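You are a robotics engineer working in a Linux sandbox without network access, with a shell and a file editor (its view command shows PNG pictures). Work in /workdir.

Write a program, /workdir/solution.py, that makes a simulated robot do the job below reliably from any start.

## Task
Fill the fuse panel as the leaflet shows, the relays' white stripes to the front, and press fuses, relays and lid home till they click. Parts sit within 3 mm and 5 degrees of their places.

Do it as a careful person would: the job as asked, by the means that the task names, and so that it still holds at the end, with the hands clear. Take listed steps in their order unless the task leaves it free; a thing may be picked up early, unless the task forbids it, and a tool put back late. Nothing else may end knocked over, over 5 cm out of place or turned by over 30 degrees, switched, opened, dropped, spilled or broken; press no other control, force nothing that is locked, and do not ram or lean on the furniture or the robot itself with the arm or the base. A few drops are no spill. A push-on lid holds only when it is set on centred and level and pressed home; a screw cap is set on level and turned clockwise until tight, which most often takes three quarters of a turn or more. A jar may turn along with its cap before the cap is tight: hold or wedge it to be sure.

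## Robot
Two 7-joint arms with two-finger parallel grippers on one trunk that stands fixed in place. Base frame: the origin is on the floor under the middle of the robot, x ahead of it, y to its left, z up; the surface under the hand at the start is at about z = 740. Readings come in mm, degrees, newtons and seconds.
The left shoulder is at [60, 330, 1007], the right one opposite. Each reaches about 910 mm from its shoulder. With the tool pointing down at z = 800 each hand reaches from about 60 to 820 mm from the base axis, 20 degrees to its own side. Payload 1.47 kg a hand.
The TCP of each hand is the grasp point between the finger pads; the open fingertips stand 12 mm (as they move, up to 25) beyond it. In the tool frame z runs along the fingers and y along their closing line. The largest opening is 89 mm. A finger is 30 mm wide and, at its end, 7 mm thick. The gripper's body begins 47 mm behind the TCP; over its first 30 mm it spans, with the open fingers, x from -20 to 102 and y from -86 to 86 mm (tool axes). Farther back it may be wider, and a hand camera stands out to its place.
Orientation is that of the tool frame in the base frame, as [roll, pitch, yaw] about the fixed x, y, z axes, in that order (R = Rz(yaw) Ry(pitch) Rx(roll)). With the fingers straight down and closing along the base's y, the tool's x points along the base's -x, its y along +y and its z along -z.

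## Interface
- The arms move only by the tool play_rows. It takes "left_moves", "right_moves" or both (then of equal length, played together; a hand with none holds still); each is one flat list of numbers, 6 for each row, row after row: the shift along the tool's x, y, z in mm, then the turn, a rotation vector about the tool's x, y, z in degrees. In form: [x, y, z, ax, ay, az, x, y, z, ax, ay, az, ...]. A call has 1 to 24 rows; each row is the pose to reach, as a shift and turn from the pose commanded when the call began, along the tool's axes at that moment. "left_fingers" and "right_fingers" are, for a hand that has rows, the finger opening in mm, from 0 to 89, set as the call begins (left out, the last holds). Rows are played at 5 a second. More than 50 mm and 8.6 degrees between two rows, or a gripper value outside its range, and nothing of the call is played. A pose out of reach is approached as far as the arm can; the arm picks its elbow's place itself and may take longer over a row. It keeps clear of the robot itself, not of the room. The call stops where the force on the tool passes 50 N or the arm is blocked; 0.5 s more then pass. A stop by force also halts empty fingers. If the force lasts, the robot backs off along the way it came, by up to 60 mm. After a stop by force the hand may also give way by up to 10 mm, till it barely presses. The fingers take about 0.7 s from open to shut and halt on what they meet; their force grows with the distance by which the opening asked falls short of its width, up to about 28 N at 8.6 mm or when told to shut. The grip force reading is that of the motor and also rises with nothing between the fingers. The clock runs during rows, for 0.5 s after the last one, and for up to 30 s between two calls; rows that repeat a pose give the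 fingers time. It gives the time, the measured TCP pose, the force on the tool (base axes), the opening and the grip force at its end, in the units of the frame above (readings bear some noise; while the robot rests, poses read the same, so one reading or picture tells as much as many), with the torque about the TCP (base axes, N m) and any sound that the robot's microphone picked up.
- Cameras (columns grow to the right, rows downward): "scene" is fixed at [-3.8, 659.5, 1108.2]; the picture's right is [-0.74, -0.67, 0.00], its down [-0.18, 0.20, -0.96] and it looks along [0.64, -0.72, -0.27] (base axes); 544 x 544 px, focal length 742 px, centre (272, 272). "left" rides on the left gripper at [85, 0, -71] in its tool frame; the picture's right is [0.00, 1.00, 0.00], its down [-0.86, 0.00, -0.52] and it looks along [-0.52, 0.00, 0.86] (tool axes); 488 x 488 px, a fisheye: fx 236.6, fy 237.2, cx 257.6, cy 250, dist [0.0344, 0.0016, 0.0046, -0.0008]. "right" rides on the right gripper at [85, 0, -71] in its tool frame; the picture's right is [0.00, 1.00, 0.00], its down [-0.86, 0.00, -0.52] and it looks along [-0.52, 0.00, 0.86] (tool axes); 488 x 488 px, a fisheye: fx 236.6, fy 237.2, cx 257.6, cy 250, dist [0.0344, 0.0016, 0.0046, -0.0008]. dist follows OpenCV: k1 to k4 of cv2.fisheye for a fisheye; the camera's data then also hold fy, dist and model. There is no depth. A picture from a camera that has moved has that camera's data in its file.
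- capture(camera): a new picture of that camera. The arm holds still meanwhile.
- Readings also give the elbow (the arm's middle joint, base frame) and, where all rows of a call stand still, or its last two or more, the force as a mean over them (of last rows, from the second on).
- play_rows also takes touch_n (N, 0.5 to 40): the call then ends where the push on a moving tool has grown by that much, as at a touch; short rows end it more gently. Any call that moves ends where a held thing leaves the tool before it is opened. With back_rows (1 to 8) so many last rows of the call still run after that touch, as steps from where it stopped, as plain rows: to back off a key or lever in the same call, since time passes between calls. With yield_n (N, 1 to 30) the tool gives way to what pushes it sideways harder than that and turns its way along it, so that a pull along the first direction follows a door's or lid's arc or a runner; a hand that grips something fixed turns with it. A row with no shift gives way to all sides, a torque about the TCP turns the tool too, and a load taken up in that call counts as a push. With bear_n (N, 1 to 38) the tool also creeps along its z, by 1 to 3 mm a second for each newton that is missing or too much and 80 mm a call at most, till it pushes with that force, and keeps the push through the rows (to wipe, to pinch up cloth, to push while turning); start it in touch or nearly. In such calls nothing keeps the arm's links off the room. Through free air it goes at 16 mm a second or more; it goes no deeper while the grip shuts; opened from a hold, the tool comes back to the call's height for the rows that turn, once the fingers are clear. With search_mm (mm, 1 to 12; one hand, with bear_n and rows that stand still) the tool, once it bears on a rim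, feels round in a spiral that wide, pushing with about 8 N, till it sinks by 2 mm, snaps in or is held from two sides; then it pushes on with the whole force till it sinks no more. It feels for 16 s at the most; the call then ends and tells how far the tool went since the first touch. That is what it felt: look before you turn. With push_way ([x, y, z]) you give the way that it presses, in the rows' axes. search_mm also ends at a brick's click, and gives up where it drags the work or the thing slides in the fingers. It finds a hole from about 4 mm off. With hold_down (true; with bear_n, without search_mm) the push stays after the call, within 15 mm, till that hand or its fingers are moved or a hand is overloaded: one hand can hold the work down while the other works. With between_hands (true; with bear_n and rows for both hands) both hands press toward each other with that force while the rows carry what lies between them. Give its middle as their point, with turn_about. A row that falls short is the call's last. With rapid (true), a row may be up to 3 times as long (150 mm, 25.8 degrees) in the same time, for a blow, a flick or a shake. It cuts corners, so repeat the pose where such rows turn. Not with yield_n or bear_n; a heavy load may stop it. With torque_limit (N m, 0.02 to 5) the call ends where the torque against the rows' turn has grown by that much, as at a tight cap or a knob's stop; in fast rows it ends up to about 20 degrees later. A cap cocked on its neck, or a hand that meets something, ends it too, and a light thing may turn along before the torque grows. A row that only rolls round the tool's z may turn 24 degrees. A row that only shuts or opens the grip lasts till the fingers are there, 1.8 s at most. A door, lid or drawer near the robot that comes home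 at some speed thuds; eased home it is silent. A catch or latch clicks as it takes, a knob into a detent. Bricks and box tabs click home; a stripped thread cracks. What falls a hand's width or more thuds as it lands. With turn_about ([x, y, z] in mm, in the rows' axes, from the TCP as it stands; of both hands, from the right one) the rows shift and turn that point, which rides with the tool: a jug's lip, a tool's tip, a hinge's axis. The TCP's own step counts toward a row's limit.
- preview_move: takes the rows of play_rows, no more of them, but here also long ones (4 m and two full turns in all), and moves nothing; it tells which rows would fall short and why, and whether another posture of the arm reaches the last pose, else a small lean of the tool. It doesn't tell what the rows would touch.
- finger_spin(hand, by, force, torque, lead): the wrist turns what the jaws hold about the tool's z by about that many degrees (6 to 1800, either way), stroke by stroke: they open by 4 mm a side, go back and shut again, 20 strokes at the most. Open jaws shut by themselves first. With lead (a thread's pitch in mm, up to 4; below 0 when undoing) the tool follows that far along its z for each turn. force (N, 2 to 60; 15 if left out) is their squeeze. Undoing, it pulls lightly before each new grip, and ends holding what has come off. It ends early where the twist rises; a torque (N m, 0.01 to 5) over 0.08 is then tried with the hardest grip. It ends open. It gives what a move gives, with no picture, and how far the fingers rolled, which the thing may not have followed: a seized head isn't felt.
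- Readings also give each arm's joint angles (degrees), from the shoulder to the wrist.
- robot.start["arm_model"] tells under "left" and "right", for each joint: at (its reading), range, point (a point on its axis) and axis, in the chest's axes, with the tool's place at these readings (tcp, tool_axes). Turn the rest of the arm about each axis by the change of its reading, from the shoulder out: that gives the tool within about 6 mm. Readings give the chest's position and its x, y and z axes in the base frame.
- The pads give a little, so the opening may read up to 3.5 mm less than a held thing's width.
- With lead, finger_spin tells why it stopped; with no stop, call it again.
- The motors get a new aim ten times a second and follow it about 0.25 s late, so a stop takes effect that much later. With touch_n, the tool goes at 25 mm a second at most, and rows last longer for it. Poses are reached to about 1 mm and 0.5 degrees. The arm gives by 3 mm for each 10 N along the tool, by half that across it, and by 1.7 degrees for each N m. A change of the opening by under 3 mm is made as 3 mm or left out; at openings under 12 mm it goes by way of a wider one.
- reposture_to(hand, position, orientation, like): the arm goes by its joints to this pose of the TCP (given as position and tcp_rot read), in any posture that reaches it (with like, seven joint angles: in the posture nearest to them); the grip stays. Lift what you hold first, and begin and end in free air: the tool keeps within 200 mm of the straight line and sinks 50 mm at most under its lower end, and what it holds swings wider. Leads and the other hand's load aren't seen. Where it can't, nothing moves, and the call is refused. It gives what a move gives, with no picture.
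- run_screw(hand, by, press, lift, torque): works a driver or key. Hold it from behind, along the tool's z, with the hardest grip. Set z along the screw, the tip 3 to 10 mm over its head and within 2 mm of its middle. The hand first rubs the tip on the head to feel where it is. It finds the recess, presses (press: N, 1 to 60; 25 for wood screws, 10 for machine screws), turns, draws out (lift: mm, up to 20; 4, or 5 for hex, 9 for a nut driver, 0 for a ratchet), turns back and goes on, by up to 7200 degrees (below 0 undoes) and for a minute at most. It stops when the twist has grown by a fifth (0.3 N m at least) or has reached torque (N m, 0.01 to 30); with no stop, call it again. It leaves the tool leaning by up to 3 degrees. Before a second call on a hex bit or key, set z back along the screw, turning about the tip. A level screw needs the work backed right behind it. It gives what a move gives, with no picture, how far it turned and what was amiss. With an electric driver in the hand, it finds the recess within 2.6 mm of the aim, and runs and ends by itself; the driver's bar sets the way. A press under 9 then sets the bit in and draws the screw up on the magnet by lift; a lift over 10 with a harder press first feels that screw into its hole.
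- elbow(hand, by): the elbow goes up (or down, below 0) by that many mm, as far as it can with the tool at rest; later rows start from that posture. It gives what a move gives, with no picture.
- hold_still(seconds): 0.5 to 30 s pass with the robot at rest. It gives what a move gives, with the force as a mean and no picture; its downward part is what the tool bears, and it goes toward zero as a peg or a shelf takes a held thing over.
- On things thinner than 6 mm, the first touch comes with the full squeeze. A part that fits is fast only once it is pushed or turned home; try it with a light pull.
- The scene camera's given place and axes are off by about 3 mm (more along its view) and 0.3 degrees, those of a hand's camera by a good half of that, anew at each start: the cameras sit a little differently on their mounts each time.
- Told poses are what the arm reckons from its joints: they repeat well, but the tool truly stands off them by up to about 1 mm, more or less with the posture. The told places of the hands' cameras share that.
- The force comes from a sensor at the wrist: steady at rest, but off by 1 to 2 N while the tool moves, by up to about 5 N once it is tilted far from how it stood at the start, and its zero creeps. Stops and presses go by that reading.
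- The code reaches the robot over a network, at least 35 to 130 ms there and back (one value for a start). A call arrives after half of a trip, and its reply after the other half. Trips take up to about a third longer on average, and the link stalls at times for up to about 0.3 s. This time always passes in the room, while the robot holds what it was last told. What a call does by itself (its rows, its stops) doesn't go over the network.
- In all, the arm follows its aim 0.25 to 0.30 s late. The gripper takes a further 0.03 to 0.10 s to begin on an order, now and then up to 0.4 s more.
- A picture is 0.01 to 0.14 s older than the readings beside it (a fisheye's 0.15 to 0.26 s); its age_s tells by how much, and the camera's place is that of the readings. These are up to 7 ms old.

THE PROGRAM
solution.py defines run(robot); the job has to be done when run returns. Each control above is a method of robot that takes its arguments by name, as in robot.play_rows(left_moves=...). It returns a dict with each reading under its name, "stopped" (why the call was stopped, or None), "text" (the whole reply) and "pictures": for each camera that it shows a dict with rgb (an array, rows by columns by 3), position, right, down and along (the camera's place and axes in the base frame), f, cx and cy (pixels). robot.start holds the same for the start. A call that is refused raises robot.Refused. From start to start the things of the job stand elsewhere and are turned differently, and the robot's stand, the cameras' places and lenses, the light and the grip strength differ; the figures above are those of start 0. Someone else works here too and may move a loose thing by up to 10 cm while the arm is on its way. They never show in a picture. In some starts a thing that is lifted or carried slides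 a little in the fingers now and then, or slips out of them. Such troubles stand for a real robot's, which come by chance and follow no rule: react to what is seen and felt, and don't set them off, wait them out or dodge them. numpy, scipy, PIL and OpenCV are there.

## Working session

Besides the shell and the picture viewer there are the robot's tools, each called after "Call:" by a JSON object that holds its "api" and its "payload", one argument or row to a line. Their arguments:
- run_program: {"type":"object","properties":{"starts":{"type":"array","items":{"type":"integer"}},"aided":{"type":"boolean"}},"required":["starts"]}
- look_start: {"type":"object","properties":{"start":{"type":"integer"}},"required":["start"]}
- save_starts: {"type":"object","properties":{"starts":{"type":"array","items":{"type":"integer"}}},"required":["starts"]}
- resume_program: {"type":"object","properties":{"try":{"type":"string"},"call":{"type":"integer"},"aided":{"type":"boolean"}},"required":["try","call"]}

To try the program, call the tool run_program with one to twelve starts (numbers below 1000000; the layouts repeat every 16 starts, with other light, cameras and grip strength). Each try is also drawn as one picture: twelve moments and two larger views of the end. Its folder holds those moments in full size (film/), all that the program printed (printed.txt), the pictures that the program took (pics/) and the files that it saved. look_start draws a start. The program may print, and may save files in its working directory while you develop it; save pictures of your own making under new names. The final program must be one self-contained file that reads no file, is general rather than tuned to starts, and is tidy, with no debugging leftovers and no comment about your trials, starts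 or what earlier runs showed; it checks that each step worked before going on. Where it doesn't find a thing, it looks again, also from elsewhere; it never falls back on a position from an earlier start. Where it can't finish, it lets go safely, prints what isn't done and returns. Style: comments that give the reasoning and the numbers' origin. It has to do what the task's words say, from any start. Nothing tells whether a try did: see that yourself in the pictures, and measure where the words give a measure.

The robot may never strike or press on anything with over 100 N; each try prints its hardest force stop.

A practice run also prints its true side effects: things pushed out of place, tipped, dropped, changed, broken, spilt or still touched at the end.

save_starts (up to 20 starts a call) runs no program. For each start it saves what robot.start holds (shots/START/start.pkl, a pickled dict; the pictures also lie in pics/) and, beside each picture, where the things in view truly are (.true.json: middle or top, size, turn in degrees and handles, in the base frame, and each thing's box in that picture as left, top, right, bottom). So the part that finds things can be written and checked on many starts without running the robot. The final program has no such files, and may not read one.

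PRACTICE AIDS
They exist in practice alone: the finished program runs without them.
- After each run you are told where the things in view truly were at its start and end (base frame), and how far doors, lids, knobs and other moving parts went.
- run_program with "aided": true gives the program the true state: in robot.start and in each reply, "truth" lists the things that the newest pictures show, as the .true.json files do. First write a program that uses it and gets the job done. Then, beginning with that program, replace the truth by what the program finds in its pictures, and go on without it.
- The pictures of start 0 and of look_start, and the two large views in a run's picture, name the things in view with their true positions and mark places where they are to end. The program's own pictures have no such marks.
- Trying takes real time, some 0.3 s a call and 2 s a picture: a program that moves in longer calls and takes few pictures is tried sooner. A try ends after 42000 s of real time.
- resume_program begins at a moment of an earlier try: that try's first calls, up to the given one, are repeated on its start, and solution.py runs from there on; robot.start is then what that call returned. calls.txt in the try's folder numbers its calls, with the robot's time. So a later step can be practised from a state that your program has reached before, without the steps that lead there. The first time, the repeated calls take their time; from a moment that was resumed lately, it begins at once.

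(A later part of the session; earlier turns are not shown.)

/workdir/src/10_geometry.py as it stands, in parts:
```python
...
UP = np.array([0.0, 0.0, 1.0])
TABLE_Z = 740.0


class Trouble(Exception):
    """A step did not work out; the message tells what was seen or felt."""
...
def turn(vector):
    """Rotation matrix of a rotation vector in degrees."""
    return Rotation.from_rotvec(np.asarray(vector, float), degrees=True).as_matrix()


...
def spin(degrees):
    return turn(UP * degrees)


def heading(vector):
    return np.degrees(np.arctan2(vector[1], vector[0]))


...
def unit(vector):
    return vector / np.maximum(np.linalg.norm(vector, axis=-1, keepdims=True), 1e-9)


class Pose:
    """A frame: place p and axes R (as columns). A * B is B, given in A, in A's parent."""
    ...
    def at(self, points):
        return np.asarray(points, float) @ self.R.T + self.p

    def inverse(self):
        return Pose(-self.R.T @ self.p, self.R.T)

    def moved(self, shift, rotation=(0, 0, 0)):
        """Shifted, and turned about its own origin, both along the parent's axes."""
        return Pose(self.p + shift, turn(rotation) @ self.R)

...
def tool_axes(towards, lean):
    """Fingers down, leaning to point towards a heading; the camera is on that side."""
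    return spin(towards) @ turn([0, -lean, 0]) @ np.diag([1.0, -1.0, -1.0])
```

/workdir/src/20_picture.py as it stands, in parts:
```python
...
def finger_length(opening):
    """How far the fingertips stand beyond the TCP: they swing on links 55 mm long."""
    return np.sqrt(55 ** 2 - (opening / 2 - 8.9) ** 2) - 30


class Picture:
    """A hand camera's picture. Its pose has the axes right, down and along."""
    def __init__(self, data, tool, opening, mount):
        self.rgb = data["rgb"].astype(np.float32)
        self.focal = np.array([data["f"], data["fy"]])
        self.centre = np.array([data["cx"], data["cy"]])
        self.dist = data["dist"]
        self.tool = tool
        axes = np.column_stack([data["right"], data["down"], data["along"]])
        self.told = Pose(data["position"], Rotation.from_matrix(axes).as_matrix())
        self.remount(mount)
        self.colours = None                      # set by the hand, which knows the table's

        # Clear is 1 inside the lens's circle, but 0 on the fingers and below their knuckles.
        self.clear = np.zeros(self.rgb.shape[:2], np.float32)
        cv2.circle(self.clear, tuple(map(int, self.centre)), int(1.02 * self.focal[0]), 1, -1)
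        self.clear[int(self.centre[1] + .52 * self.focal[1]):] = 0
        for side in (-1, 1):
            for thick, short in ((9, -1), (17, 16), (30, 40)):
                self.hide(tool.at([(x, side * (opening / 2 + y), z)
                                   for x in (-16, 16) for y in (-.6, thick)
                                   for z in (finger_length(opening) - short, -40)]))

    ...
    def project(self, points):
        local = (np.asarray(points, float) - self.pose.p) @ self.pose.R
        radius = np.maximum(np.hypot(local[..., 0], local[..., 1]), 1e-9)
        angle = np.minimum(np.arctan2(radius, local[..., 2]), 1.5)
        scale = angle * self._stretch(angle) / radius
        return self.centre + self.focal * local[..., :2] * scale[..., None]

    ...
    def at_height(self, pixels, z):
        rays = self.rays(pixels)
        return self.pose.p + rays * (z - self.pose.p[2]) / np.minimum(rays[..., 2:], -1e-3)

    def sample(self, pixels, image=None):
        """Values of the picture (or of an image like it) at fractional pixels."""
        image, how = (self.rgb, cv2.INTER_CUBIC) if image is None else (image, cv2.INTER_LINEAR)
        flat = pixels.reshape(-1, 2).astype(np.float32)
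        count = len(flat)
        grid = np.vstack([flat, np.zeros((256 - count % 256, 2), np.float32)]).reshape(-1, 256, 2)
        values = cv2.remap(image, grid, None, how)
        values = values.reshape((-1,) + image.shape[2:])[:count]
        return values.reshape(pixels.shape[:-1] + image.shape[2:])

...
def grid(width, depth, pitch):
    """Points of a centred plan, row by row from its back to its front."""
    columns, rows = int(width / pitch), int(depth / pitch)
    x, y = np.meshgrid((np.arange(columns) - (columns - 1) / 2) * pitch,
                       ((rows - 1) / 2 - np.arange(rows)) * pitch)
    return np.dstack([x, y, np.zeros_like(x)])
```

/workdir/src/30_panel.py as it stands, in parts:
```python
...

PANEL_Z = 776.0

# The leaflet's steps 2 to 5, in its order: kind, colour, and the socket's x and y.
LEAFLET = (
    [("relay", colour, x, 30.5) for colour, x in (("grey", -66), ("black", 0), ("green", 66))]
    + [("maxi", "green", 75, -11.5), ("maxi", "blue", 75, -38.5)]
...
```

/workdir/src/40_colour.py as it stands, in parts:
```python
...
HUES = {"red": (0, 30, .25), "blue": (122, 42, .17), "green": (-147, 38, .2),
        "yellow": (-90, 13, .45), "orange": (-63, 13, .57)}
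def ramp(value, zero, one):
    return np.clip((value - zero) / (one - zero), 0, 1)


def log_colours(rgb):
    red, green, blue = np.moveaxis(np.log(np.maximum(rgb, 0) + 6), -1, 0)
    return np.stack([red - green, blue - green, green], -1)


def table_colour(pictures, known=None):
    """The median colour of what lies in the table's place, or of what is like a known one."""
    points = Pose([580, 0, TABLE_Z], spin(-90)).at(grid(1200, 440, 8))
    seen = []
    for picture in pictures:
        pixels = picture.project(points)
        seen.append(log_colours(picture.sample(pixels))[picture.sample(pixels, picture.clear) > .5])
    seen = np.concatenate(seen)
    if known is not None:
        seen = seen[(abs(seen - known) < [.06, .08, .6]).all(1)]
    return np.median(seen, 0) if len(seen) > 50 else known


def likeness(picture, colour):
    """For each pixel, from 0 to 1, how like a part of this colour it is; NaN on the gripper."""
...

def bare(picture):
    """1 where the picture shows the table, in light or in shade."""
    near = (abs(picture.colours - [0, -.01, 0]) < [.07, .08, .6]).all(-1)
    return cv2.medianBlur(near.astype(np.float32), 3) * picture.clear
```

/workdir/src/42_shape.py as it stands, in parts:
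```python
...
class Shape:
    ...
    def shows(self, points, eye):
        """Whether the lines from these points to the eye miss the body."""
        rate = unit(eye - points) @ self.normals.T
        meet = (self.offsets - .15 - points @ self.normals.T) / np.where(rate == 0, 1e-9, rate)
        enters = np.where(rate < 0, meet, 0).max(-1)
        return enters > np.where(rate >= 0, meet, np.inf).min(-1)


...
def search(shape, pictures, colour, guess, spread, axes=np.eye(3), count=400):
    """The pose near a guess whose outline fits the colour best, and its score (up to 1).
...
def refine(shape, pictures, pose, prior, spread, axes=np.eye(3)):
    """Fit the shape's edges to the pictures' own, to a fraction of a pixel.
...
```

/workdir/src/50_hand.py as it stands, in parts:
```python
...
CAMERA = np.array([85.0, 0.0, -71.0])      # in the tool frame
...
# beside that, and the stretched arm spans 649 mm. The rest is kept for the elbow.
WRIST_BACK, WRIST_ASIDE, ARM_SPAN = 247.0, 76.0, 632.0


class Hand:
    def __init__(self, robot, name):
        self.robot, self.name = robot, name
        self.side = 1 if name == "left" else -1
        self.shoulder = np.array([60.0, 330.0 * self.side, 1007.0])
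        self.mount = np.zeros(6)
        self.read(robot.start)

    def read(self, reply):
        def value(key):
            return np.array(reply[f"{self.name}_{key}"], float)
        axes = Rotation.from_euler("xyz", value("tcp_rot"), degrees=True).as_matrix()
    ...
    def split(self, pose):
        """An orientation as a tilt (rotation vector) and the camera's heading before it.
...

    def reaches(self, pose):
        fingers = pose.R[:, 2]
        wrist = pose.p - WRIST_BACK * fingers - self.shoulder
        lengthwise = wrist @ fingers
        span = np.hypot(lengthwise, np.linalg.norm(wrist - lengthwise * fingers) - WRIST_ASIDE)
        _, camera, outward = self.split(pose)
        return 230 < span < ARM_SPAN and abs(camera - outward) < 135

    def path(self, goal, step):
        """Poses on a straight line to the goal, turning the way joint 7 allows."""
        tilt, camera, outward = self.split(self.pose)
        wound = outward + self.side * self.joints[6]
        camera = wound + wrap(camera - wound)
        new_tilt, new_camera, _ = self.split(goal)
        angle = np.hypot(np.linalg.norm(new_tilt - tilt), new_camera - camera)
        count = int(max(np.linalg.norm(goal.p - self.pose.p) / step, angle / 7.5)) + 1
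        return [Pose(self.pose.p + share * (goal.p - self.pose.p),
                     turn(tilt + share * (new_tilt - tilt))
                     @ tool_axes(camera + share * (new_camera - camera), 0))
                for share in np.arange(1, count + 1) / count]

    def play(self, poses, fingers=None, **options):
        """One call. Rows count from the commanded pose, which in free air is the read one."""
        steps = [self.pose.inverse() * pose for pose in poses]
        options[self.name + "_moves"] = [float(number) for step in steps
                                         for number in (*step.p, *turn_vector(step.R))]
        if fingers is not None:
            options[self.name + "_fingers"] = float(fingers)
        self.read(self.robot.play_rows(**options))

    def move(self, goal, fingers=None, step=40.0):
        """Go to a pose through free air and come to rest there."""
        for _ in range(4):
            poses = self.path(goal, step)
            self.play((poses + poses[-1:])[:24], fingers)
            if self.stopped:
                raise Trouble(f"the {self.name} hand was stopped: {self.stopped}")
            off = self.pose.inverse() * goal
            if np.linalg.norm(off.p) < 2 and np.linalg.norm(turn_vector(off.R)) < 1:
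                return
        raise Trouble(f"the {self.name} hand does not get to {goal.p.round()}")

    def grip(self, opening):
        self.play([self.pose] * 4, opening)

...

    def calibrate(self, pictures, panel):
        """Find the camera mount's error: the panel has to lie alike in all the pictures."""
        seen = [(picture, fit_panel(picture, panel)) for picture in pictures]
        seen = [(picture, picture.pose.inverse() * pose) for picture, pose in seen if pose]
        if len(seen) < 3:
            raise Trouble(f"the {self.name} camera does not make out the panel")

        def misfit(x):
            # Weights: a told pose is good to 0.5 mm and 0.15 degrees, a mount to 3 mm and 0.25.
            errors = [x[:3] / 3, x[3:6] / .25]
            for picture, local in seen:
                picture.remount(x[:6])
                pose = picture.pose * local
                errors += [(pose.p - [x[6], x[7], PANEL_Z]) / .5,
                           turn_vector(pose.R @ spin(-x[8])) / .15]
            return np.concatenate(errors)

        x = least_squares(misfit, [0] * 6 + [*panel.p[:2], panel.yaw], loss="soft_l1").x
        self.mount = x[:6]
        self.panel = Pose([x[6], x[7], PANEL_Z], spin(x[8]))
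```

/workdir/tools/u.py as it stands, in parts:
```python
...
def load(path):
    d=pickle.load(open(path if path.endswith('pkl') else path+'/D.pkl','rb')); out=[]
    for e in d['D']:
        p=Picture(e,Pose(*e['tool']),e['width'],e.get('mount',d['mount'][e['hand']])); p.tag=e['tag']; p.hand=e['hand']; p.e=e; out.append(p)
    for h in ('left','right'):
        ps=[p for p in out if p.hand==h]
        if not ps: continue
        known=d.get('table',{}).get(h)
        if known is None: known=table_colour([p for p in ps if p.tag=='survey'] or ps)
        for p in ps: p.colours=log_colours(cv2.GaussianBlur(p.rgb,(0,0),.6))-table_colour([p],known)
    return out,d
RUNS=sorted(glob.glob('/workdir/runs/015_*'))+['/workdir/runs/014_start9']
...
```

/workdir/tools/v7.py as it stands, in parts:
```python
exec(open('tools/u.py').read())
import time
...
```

```bash
cd /workdir; cat > src/44_find.py <<'E'


# ------------------------------------------------------------------ finding parts

# Heights at which a part may rest: table, long holder, short holder, panel, lid.
FLOORS = (TABLE_Z, 754.0, 760.0, PANEL_Z, 785.0)
HOLDERS = {"blade": 754.0, "maxi": 760.0}
LYING, UPTURNED = turn([90, 0, 0]), turn([180, 0, 0])
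WORKPLACE = Pose([610, -110, 0], spin(-90)), 1100, 520     # what the arms can work on
# In a plan: the height at which a part shows best, the radius that it fills, and that of a
# ring which is clear of it.
BLOBS = {"relay": (760, 11, 36), "maxi": (765, 7, 30), "blade": (760, 4, 19), "lid": (785, 50, 150)}


class Part:
    def __init__(self, kind, colour, pose):
        self.kind, self.colour, self.pose = kind, colour, pose
        self.shape = SHAPES[kind]

    @property
    def middle(self):
        return self.pose.at(self.shape.middle)

    def hull(self, margin):
        """Corners of a box round the body and its pins."""
        shape = self.shape
        return self.pose.at([(x * (shape.width / 2 + margin), y * (shape.depth / 2 + margin), z)
                             for x in (-1, 1) for y in (-1, 1)
                             for z in (-shape.pins - margin, shape.height + margin)])

    def placed(self, middle, axes):
        """The same part with the middle of its body elsewhere, and with other axes."""
        return Part(self.kind, self.colour, Pose(middle - axes @ self.shape.middle, axes))


def sightings(pictures, kind, colour, panel, on_panel, area=WORKPLACE):
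    """Patches of this part's colour and size, as (score, place), the likeliest first."""
    height, inner, outer = BLOBS[kind]
    frame, width, depth = area
    pitch = max(1.5, inner / 5)
    points = Pose([*frame.p[:2], height], frame.R).at(grid(width, depth, pitch))
    from_panel = panel.inverse().at(points)
    over_panel = (abs(from_panel[..., :2]) < [118, 68]).all(-1)      # with a margin for its height
    radius = np.linalg.norm(grid(2.4 * outer, 2.4 * outer, pitch), axis=-1)
    disc, ring = radius < inner, abs(radius - outer) < .15 * outer

    def mean_over(kernel, image):
        return cv2.filter2D(image, -1, kernel / kernel.sum())

    total, weights = 0, 1e-3
    for picture in pictures:
        pixels = picture.project(points)
        like = around = np.nan_to_num(picture.sample(pixels, likeness(picture, colour)))
        if colour == "white":                    # in the midst of grey or black it is lettering
            around = np.nan_to_num(picture.sample(pixels, likeness(picture, "grey")))
        # On the panel only solid patches count: the printed frames are 2.4 mm wide.
        solid = on_panel * cv2.morphologyEx(like, cv2.MORPH_OPEN, np.ones((4, 4)))
        patch = (mean_over(disc, np.where(over_panel, solid, like))
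                 - 1.5 * mean_over(ring, np.where(over_panel, solid, around)))
        # The steepest view of a place counts most.
        weight = (unit(picture.pose.p - points)[..., 2] ** 8
                  * mean_over(disc, picture.sample(pixels, picture.clear)) ** 4)
        total, weights = total + weight * patch, weights + weight
    score = cv2.GaussianBlur(total / weights, (0, 0), .6 * inner / pitch)
    score[(from_panel[..., 1] > LEAFLET_BEHIND + 20) & (abs(from_panel[..., 0]) < 300)] = 0
    found = []
    while score.max() > .12 and len(found) < 5:
        found.append((score.max(), points.reshape(-1, 3)[score.argmax()]))
        score[np.linalg.norm(points - found[-1][1], axis=-1) < 1.4 * outer] = 0
    return found


def colour_of(part, pictures):
    """The colour that the faces of a part in this pose show."""
    votes, shade = dict.fromkeys([*HUES, "white", "grey"], 0), []
    points, normals = part.pose.at(part.shape.patches), part.shape.normals @ part.pose.R.T
    for picture in pictures:
        pixels = picture.project(points)
        facing = np.einsum("fpk,fk->fp", unit(picture.pose.p - points), normals)
        facing *= picture.sample(pixels, picture.clear)
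        for colour in votes:
            like = picture.sample(pixels, likeness(picture, colour))
            votes[colour] += np.nansum(like * ramp(facing, .1, 1))
        sides = (abs(normals[:, 2:]) < .5) & (facing > .15)
        shade += list(picture.sample(pixels, picture.colours)[sides][:, 2])
    hue = max(HUES, key=votes.get)
    if votes[hue] > .4 * votes["grey"]:
        return hue
    if part.kind == "blade":
        return "white" if votes["white"] > .4 * votes["grey"] else "grey"
    # Tops may glare, but grey sides have a lightness of about -0.5 and black ones of -1.1.
    return "grey" if part.kind == "relay" and shade and np.percentile(shade, 25) > -.81 else "black"


def stripe_contrast(relay, pictures):
    """How much lighter a relay is all along its stripe's place than on either side of it."""
    lines = relay.pose.at([[(x, y, relay.shape.height) for x in (-9, -5, -2, 2, 5, 9)]
                           for y in (-10, -12.9, -7.1)])
    contrasts = [0]
    for picture in pictures:
        stripe, *beside = picture.sample(picture.project(lines), picture.colours)[..., 2]
        contrasts.append(stripe.min() - np.mean(beside, 1).max())
    return max(contrasts)


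def pins_shown(part, pictures):
    """How much bare metal shows where the pins of a part in this pose would be."""
    shape, total = part.shape, 0
    points = np.array([(x * shape.width, y * shape.depth, -z * shape.pins)
                       for x in (-.3, -.15, .15, .3) for y in (-.25, 0, .25) for z in (.35, .55, .75)])
    for picture in pictures:
        metal = picture.sample(picture.project(part.pose.at(points)),
                               likeness(picture, "white") + .5 * likeness(picture, "grey"))
        total += np.nansum(metal * shape.shows(points, part.pose.inverse().at(picture.pose.p)))
    return total / len(points) / len(pictures)


def examine(pictures, kind, colour, spot):
    """The part that the first picture shows at a spot, or None if it is no such part.

    Each way of resting is tried at its own height; the second picture tells them apart.
    """
    shape = SHAPES[kind]
    if kind == "lid":
        rests, spread = [(np.eye(3), TABLE_Z + shape.height / 2)], (25, 25, 1, 0, 0, 50)
    elif kind == "relay":                        # its body is as good as a cube
        rests = [(np.eye(3), floor + shape.height / 2 + pins)
                 for floor in (TABLE_Z, PANEL_Z) for pins in (0, shape.pins)]
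        spread = (5, 5, 3, 0, 0, 30)
    else:
        rests = [(np.eye(3), HOLDERS[kind] + shape.height / 2)]
        rests += [(LYING, floor + shape.depth / 2) for floor in FLOORS]
        spread = (3, 3, 1.5, 0, 0, 55)
    fits, pixel = [], pictures[0].project(spot)
    for axes, height in rests:
        axes = spin(-90) @ axes
        guess = Pose(pictures[0].at_height(pixel, height) - axes @ shape.middle, axes)
        fits.append(search(shape, pictures, colour, guess, spread, count=700))
    pose, score = max(fits, key=lambda fit: fit[1])
    if score < .27:                              # true parts score 0.4 to 1, others 0.2
        return None
    part = Part(kind, colour, refine(shape, pictures, pose, pose, (1, 1, 1, 0, 0, 3)))
    if colour_of(part, pictures) != colour:
        return None

    turns = [spin(angle) @ part.pose.R for angle in (0, 90, 180, 270)]
    if kind == "relay":
        upright = max((part.placed(part.middle, axes) for axes in turns),
                      key=lambda relay: stripe_contrast(relay, pictures))
        if stripe_contrast(upright, pictures) > .12:     # a stripe gives 0.3 to 1
            return upright
        turns = [axes @ LYING for axes in turns]
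    elif part.pose.R[2, 2] > .5:
        return part
    else:
        turns = turns[::2]
    lying = max((part.placed(part.middle, axes) for axes in turns),
                key=lambda tried: pins_shown(tried, pictures))
    if kind == "relay" and pins_shown(lying, pictures) < .15:    # pins give 0.4 to 1
        return part.placed(part.middle, part.pose.R @ UPTURNED)
    return lying


def blocked(points, pictures):
    """How many points may lie in something: low ones through which no picture sees the table."""
    points = points[points[:, 2] < CLEAR_Z]
    free = np.zeros(len(points), bool)
    for picture in pictures:
        free |= picture.sample(picture.project(points), picture.bare) > .5
    return len(points) - free.sum()
E
python3 - <<'E'
s=open('src/40_colour.py').read()
s=s[:s.index("\n\ndef bare(")]
s=s.replace('''def table_colour(pictures, known=None):
    """The median colour of what lies in the table's place, or of what is like a known one."""
    points = Pose([580, 0, TABLE_Z], spin(-90)).at(grid(1200, 440, 8))
    seen = []
    for picture in pictures:
        pixels = picture.project(points)
        seen.append(log_colours(picture.sample(pixels))[picture.sample(pixels, picture.clear) > .5])
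    seen = np.concatenate(seen)
    if known is not None:
        seen = seen[(abs(seen - known) < [.06, .08, .6]).all(1)]
    return np.median(seen, 0) if len(seen) > 50 else known
''','''def relate_to_table(picture, known):
    """Give a picture its colours and its bare table; returns the table's own colour.

    That is the median of what lies in the table's place and is like the known colour, if any.
    """
    colours = log_colours(cv2.GaussianBlur(picture.rgb, (0, 0), .6))
    pixels = picture.project(Pose([580, 0, TABLE_Z], spin(-90)).at(grid(1200, 440, 8)))
    seen = picture.sample(pixels, colours)[picture.sample(pixels, picture.clear) > .99]
    if known is not None:
        seen = seen[(abs(seen - known) < [.06, .08, .6]).all(1)]
    table = np.median(seen, 0) if len(seen) > 50 else known
    picture.colours = (colours - table).astype(np.float32)
    bare = (abs(picture.colours - [0, -.01, 0]) < [.07, .08, .6]).all(-1)
    picture.bare = cv2.medianBlur(bare.astype(np.float32), 3) * picture.clear
    return table
''')
open('src/40_colour.py','w').write(s)
s=open('src/20_picture.py').read()
s=s.replace("self.colours = None                      # set by the hand, which knows the table's","self.colours = self.bare = None          # see relate_to_table")
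s=s.replace("grid = np.vstack","table = np.vstack").replace("cv2.remap(image, grid, None, how)","cv2.remap(image, table, None, how)")
open('src/20_picture.py','w').write(s)
s=open('src/10_geometry.py').read()
s=s.replace("TABLE_Z = 740.0\n","TABLE_Z = 740.0\nCLEAR_Z = 810.0      # the lid's handle and a seated relay, the tallest things, end at 804\n")
s+='''

def lean_of(axes):
    return np.degrees(np.arctan2(axes[2, 0], -axes[2, 2]))
'''
open('src/10_geometry.py','w').write(s)
s=open('src/30_panel.py').read()
s=s.replace("PANEL_Z = 776.0\n","PANEL_Z = 776.0\nLEAFLET_BEHIND = 140.0     # from this far behind the panel's middle, the leaflet leans back\n").replace("(colour, x, 30.5)","(colour, x, 30)").replace('x, 30.5) for','x, 30.3) for')
open('src/30_panel.py','w').write(s)
s=open('tools/u.py').read()
a=s.index("    for h in ('left','right'):"); b=s.index("    return out,d")
s=s[:a]+'''    known={}
    for p in out:
        t=relate_to_table(p,known.get(p.hand)); known.setdefault(p.hand,t)
'''+s[b:]
open('tools/u.py','w').write(s)

s=open('src/50_hand.py').read()
s=s.replace('''WRIST_BACK, WRIST_ASIDE, ARM_SPAN = 247.0, 76.0, 632.0
''','''WRIST_BACK, WRIST_ASIDE, ARM_SPAN = 247.0, 76.0, 632.0
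CRUISE_Z = CLEAR_Z + 50                    # a relay's pins hang 42 mm below the TCP


def gripper_points(opening):
    """Points all over the gripper, in the tool frame, with a few mm to spare."""
    tip, half = finger_length(opening), opening / 2
    fingers = [(x, side * (half + y), tip - z) for x in (-15, 0, 15) for side in (-1, 1)
               for y, z in ((2, 0), (9, 0), (10, 14), (18, 20), (26, 40), (42, 60))]
    body = [(x, y, z) for x, half_width, z in ((-25, 60, -47), (30, 60, -47), (70, 28, -45), (108, 28, -45),
                                               (118, 28, -80), (-45, 50, -90), (-50, 40, -130))
            for y in np.linspace(-half_width, half_width, 5)]
    return np.array(fingers + body)
''')
s=s.replace('''        self.mount = np.zeros(6)
        self.read(robot.start)
''','''        self.mount = np.zeros(6)         # its camera's error, see calibrate
        self.table = self.panel = None   # the table's colour and the panel's pose, as it sees them
        self.load = None                 # the part that it holds, posed in the tool frame
        self.read(robot.start)
''')
a=s.index("    def reaches"); b=s.index("    def path")
s=s[:a]+'''    def reaches(self, pose):
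        """Whether the arm gets there, with room in joint 7 and clear of the leaflet."""
        fingers = pose.R[:, 2]
        wrist = pose.p - WRIST_BACK * fingers - self.shoulder
        lengthwise = wrist @ fingers
        span = np.hypot(lengthwise, np.linalg.norm(wrist - lengthwise * fingers) - WRIST_ASIDE)
        _, camera, outward = self.split(pose)
        # A lean across the arm rolls joint 5, and joint 7 has to make up for it.
        off = abs(camera - outward)
        roll = max(off, off + 1.15 * lean_of(pose.R) * np.sin(np.radians(off)))
        x, y, z = (self.panel or Pose([2000, 0, 0], spin(-90))).inverse().at(pose.at([120, 0, -60]))
        return (260 < span < ARM_SPAN and off < 130 and roll < 150
                and (y < LEAFLET_BEHIND + .7 * (z + PANEL_Z - TABLE_Z) or abs(x) > 380))

'''+s[b:]
s=s.replace('''        self.read(self.robot.play_rows(**options))
''','''        self.read(self.robot.play_rows(**options))
        if self.load and self.width < GRIPS[self.load.kind].width - 5:
            self.load = None
            raise Trouble("it slipped out of the fingers")
''')
s=s.replace('''            if self.stopped:
                raise Trouble(f"the {self.name} hand was stopped: {self.stopped}")
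''','''            if self.stopped:
                if self.load:
                    self.grip(0)                 # tells whether the load is still there
                raise Trouble(f"the {self.name} hand was stopped: {self.stopped}")
''')
a=s.index("    def grip("); b=s.index("    def calibrate")
s=s[:a]+'''    def raised(self, pose):
        """The pose, lifted so far that gripper and load pass over everything on the table."""
        height = CRUISE_Z + (35 if self.load and self.load.kind == "lid" else 0)
        return pose.moved(UP * max(0, height - pose.p[2]))

    def rise(self):
        if self.raised(self.pose).p[2] > self.pose.p[2] + 8:
            self.move(self.raised(self.pose), step=15)

    def travel(self, goal, fingers=None):
        """Up, across and down to a pose."""
        self.rise()
        self.move(self.raised(goal), fingers, step=30 if self.load else 40)
        if self.pose.p[2] > goal.p[2] + 2:
            self.move(goal, step=15)

    def feel_down(self, depth, step, force):
        """Lower the tool, but stop at a touch; tells whether there was one."""
        count, start = int(np.ceil(depth / step)), self.pose
        self.play([start.moved(-UP * depth * (row + 1) / count) for row in range(count)], touch_n=force)
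        return bool(self.stopped)

    def grip(self, opening):
        self.play([self.pose] * 4, opening)

    def unwind(self):
        """After strong leans the arm may go on with its wrist flipped: set that right."""
        if abs(self.joints[4]) < 75 and self.joints[5] > 5 and abs(self.joints[2]) < 75:
            return
        self.travel(Pose([*self.pose.p[:2], max(self.pose.p[2], 930)], self.pose.R))
        place = [520.0, float(np.clip(self.pose.p[1], -400, 400)), 950.0]
        outward = heading(place - self.shoulder)
        angles = Rotation.from_matrix(tool_axes(outward, 10)).as_euler("xyz", degrees=True)
        self.read(self.robot.reposture_to(
            hand=self.name, position=place, orientation=angles.tolist(),
            like=[float(-self.side * outward), 20, 0, 110, 0, 45, 0]))

    def park(self):
        """Out of the other hand's way, and clear of the work."""
        rest = Pose([450, self.side * 380, 980], tool_axes(0, 10))
        if np.linalg.norm(self.pose.p - rest.p) > 10:
            self.travel(rest)
            self.unwind()
            self.travel(rest)

    def picture(self):
        data = self.robot.capture(camera=self.name)["pictures"][self.name]
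        picture = Picture(data, self.pose, self.width, self.mount)
        table = relate_to_table(picture, self.table)
        self.table = table if self.table is None else self.table
        return picture

    def view(self, target, height, aside=0.0, swing=0.0, lean=16):
        """A pose with the camera so high above a target and so far to its left, or None.

        The fingers hide what lies more than 27 degrees behind the tool's axis, so where the
        arm needs a greater lean to get there, the camera looks from the near side.
        """
        towards = heading(target - self.shoulder) + swing
        for tried in sorted(range(0, 57, 4), key=lambda angle: abs(angle - lean)):
            axes = tool_axes(towards, tried)
            short = height * np.tan(np.radians(max(0, tried - 20)))
            pose = Pose(target + spin(towards) @ [-short, aside, height] - axes @ CAMERA, axes)
            pose = pose.moved(UP * max(0, CLEAR_Z + 32 - pose.p[2]))
            if self.reaches(pose):
                return pose
        return None

'''+s[b:]
open('src/50_hand.py','w').write(s)
E
grep -n "30.3\|30.5" src/30_panel.py; grep -h "stopped\|touch" runs/027_start0/printed.txt | head -5; grep -h -i "left the tool" -r runs/024_start0/printed.txt | head -3
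```

```text
11:    [("relay", colour, x, 30.3) for colour, x in (("grey", -66), ("black", 0), ("green", 66))]
touch 671.0 -112.8 799.1 q 18 46 2 79 -2 56 21 w 40.0 F 0.5 -0.1 0.4 stopped in row 4 (right hand): the force on the tool changed by as much as was asked; the commanded pose now lies on the row's line, as far along as the tool got [([645.0, -112.0, 780.0], -89.0, 90)]
<run_path>.Trouble: the left hand was stopped: stopped in row 3 (left hand): the held thing left the tool; the commanded pose is now the measured one
```

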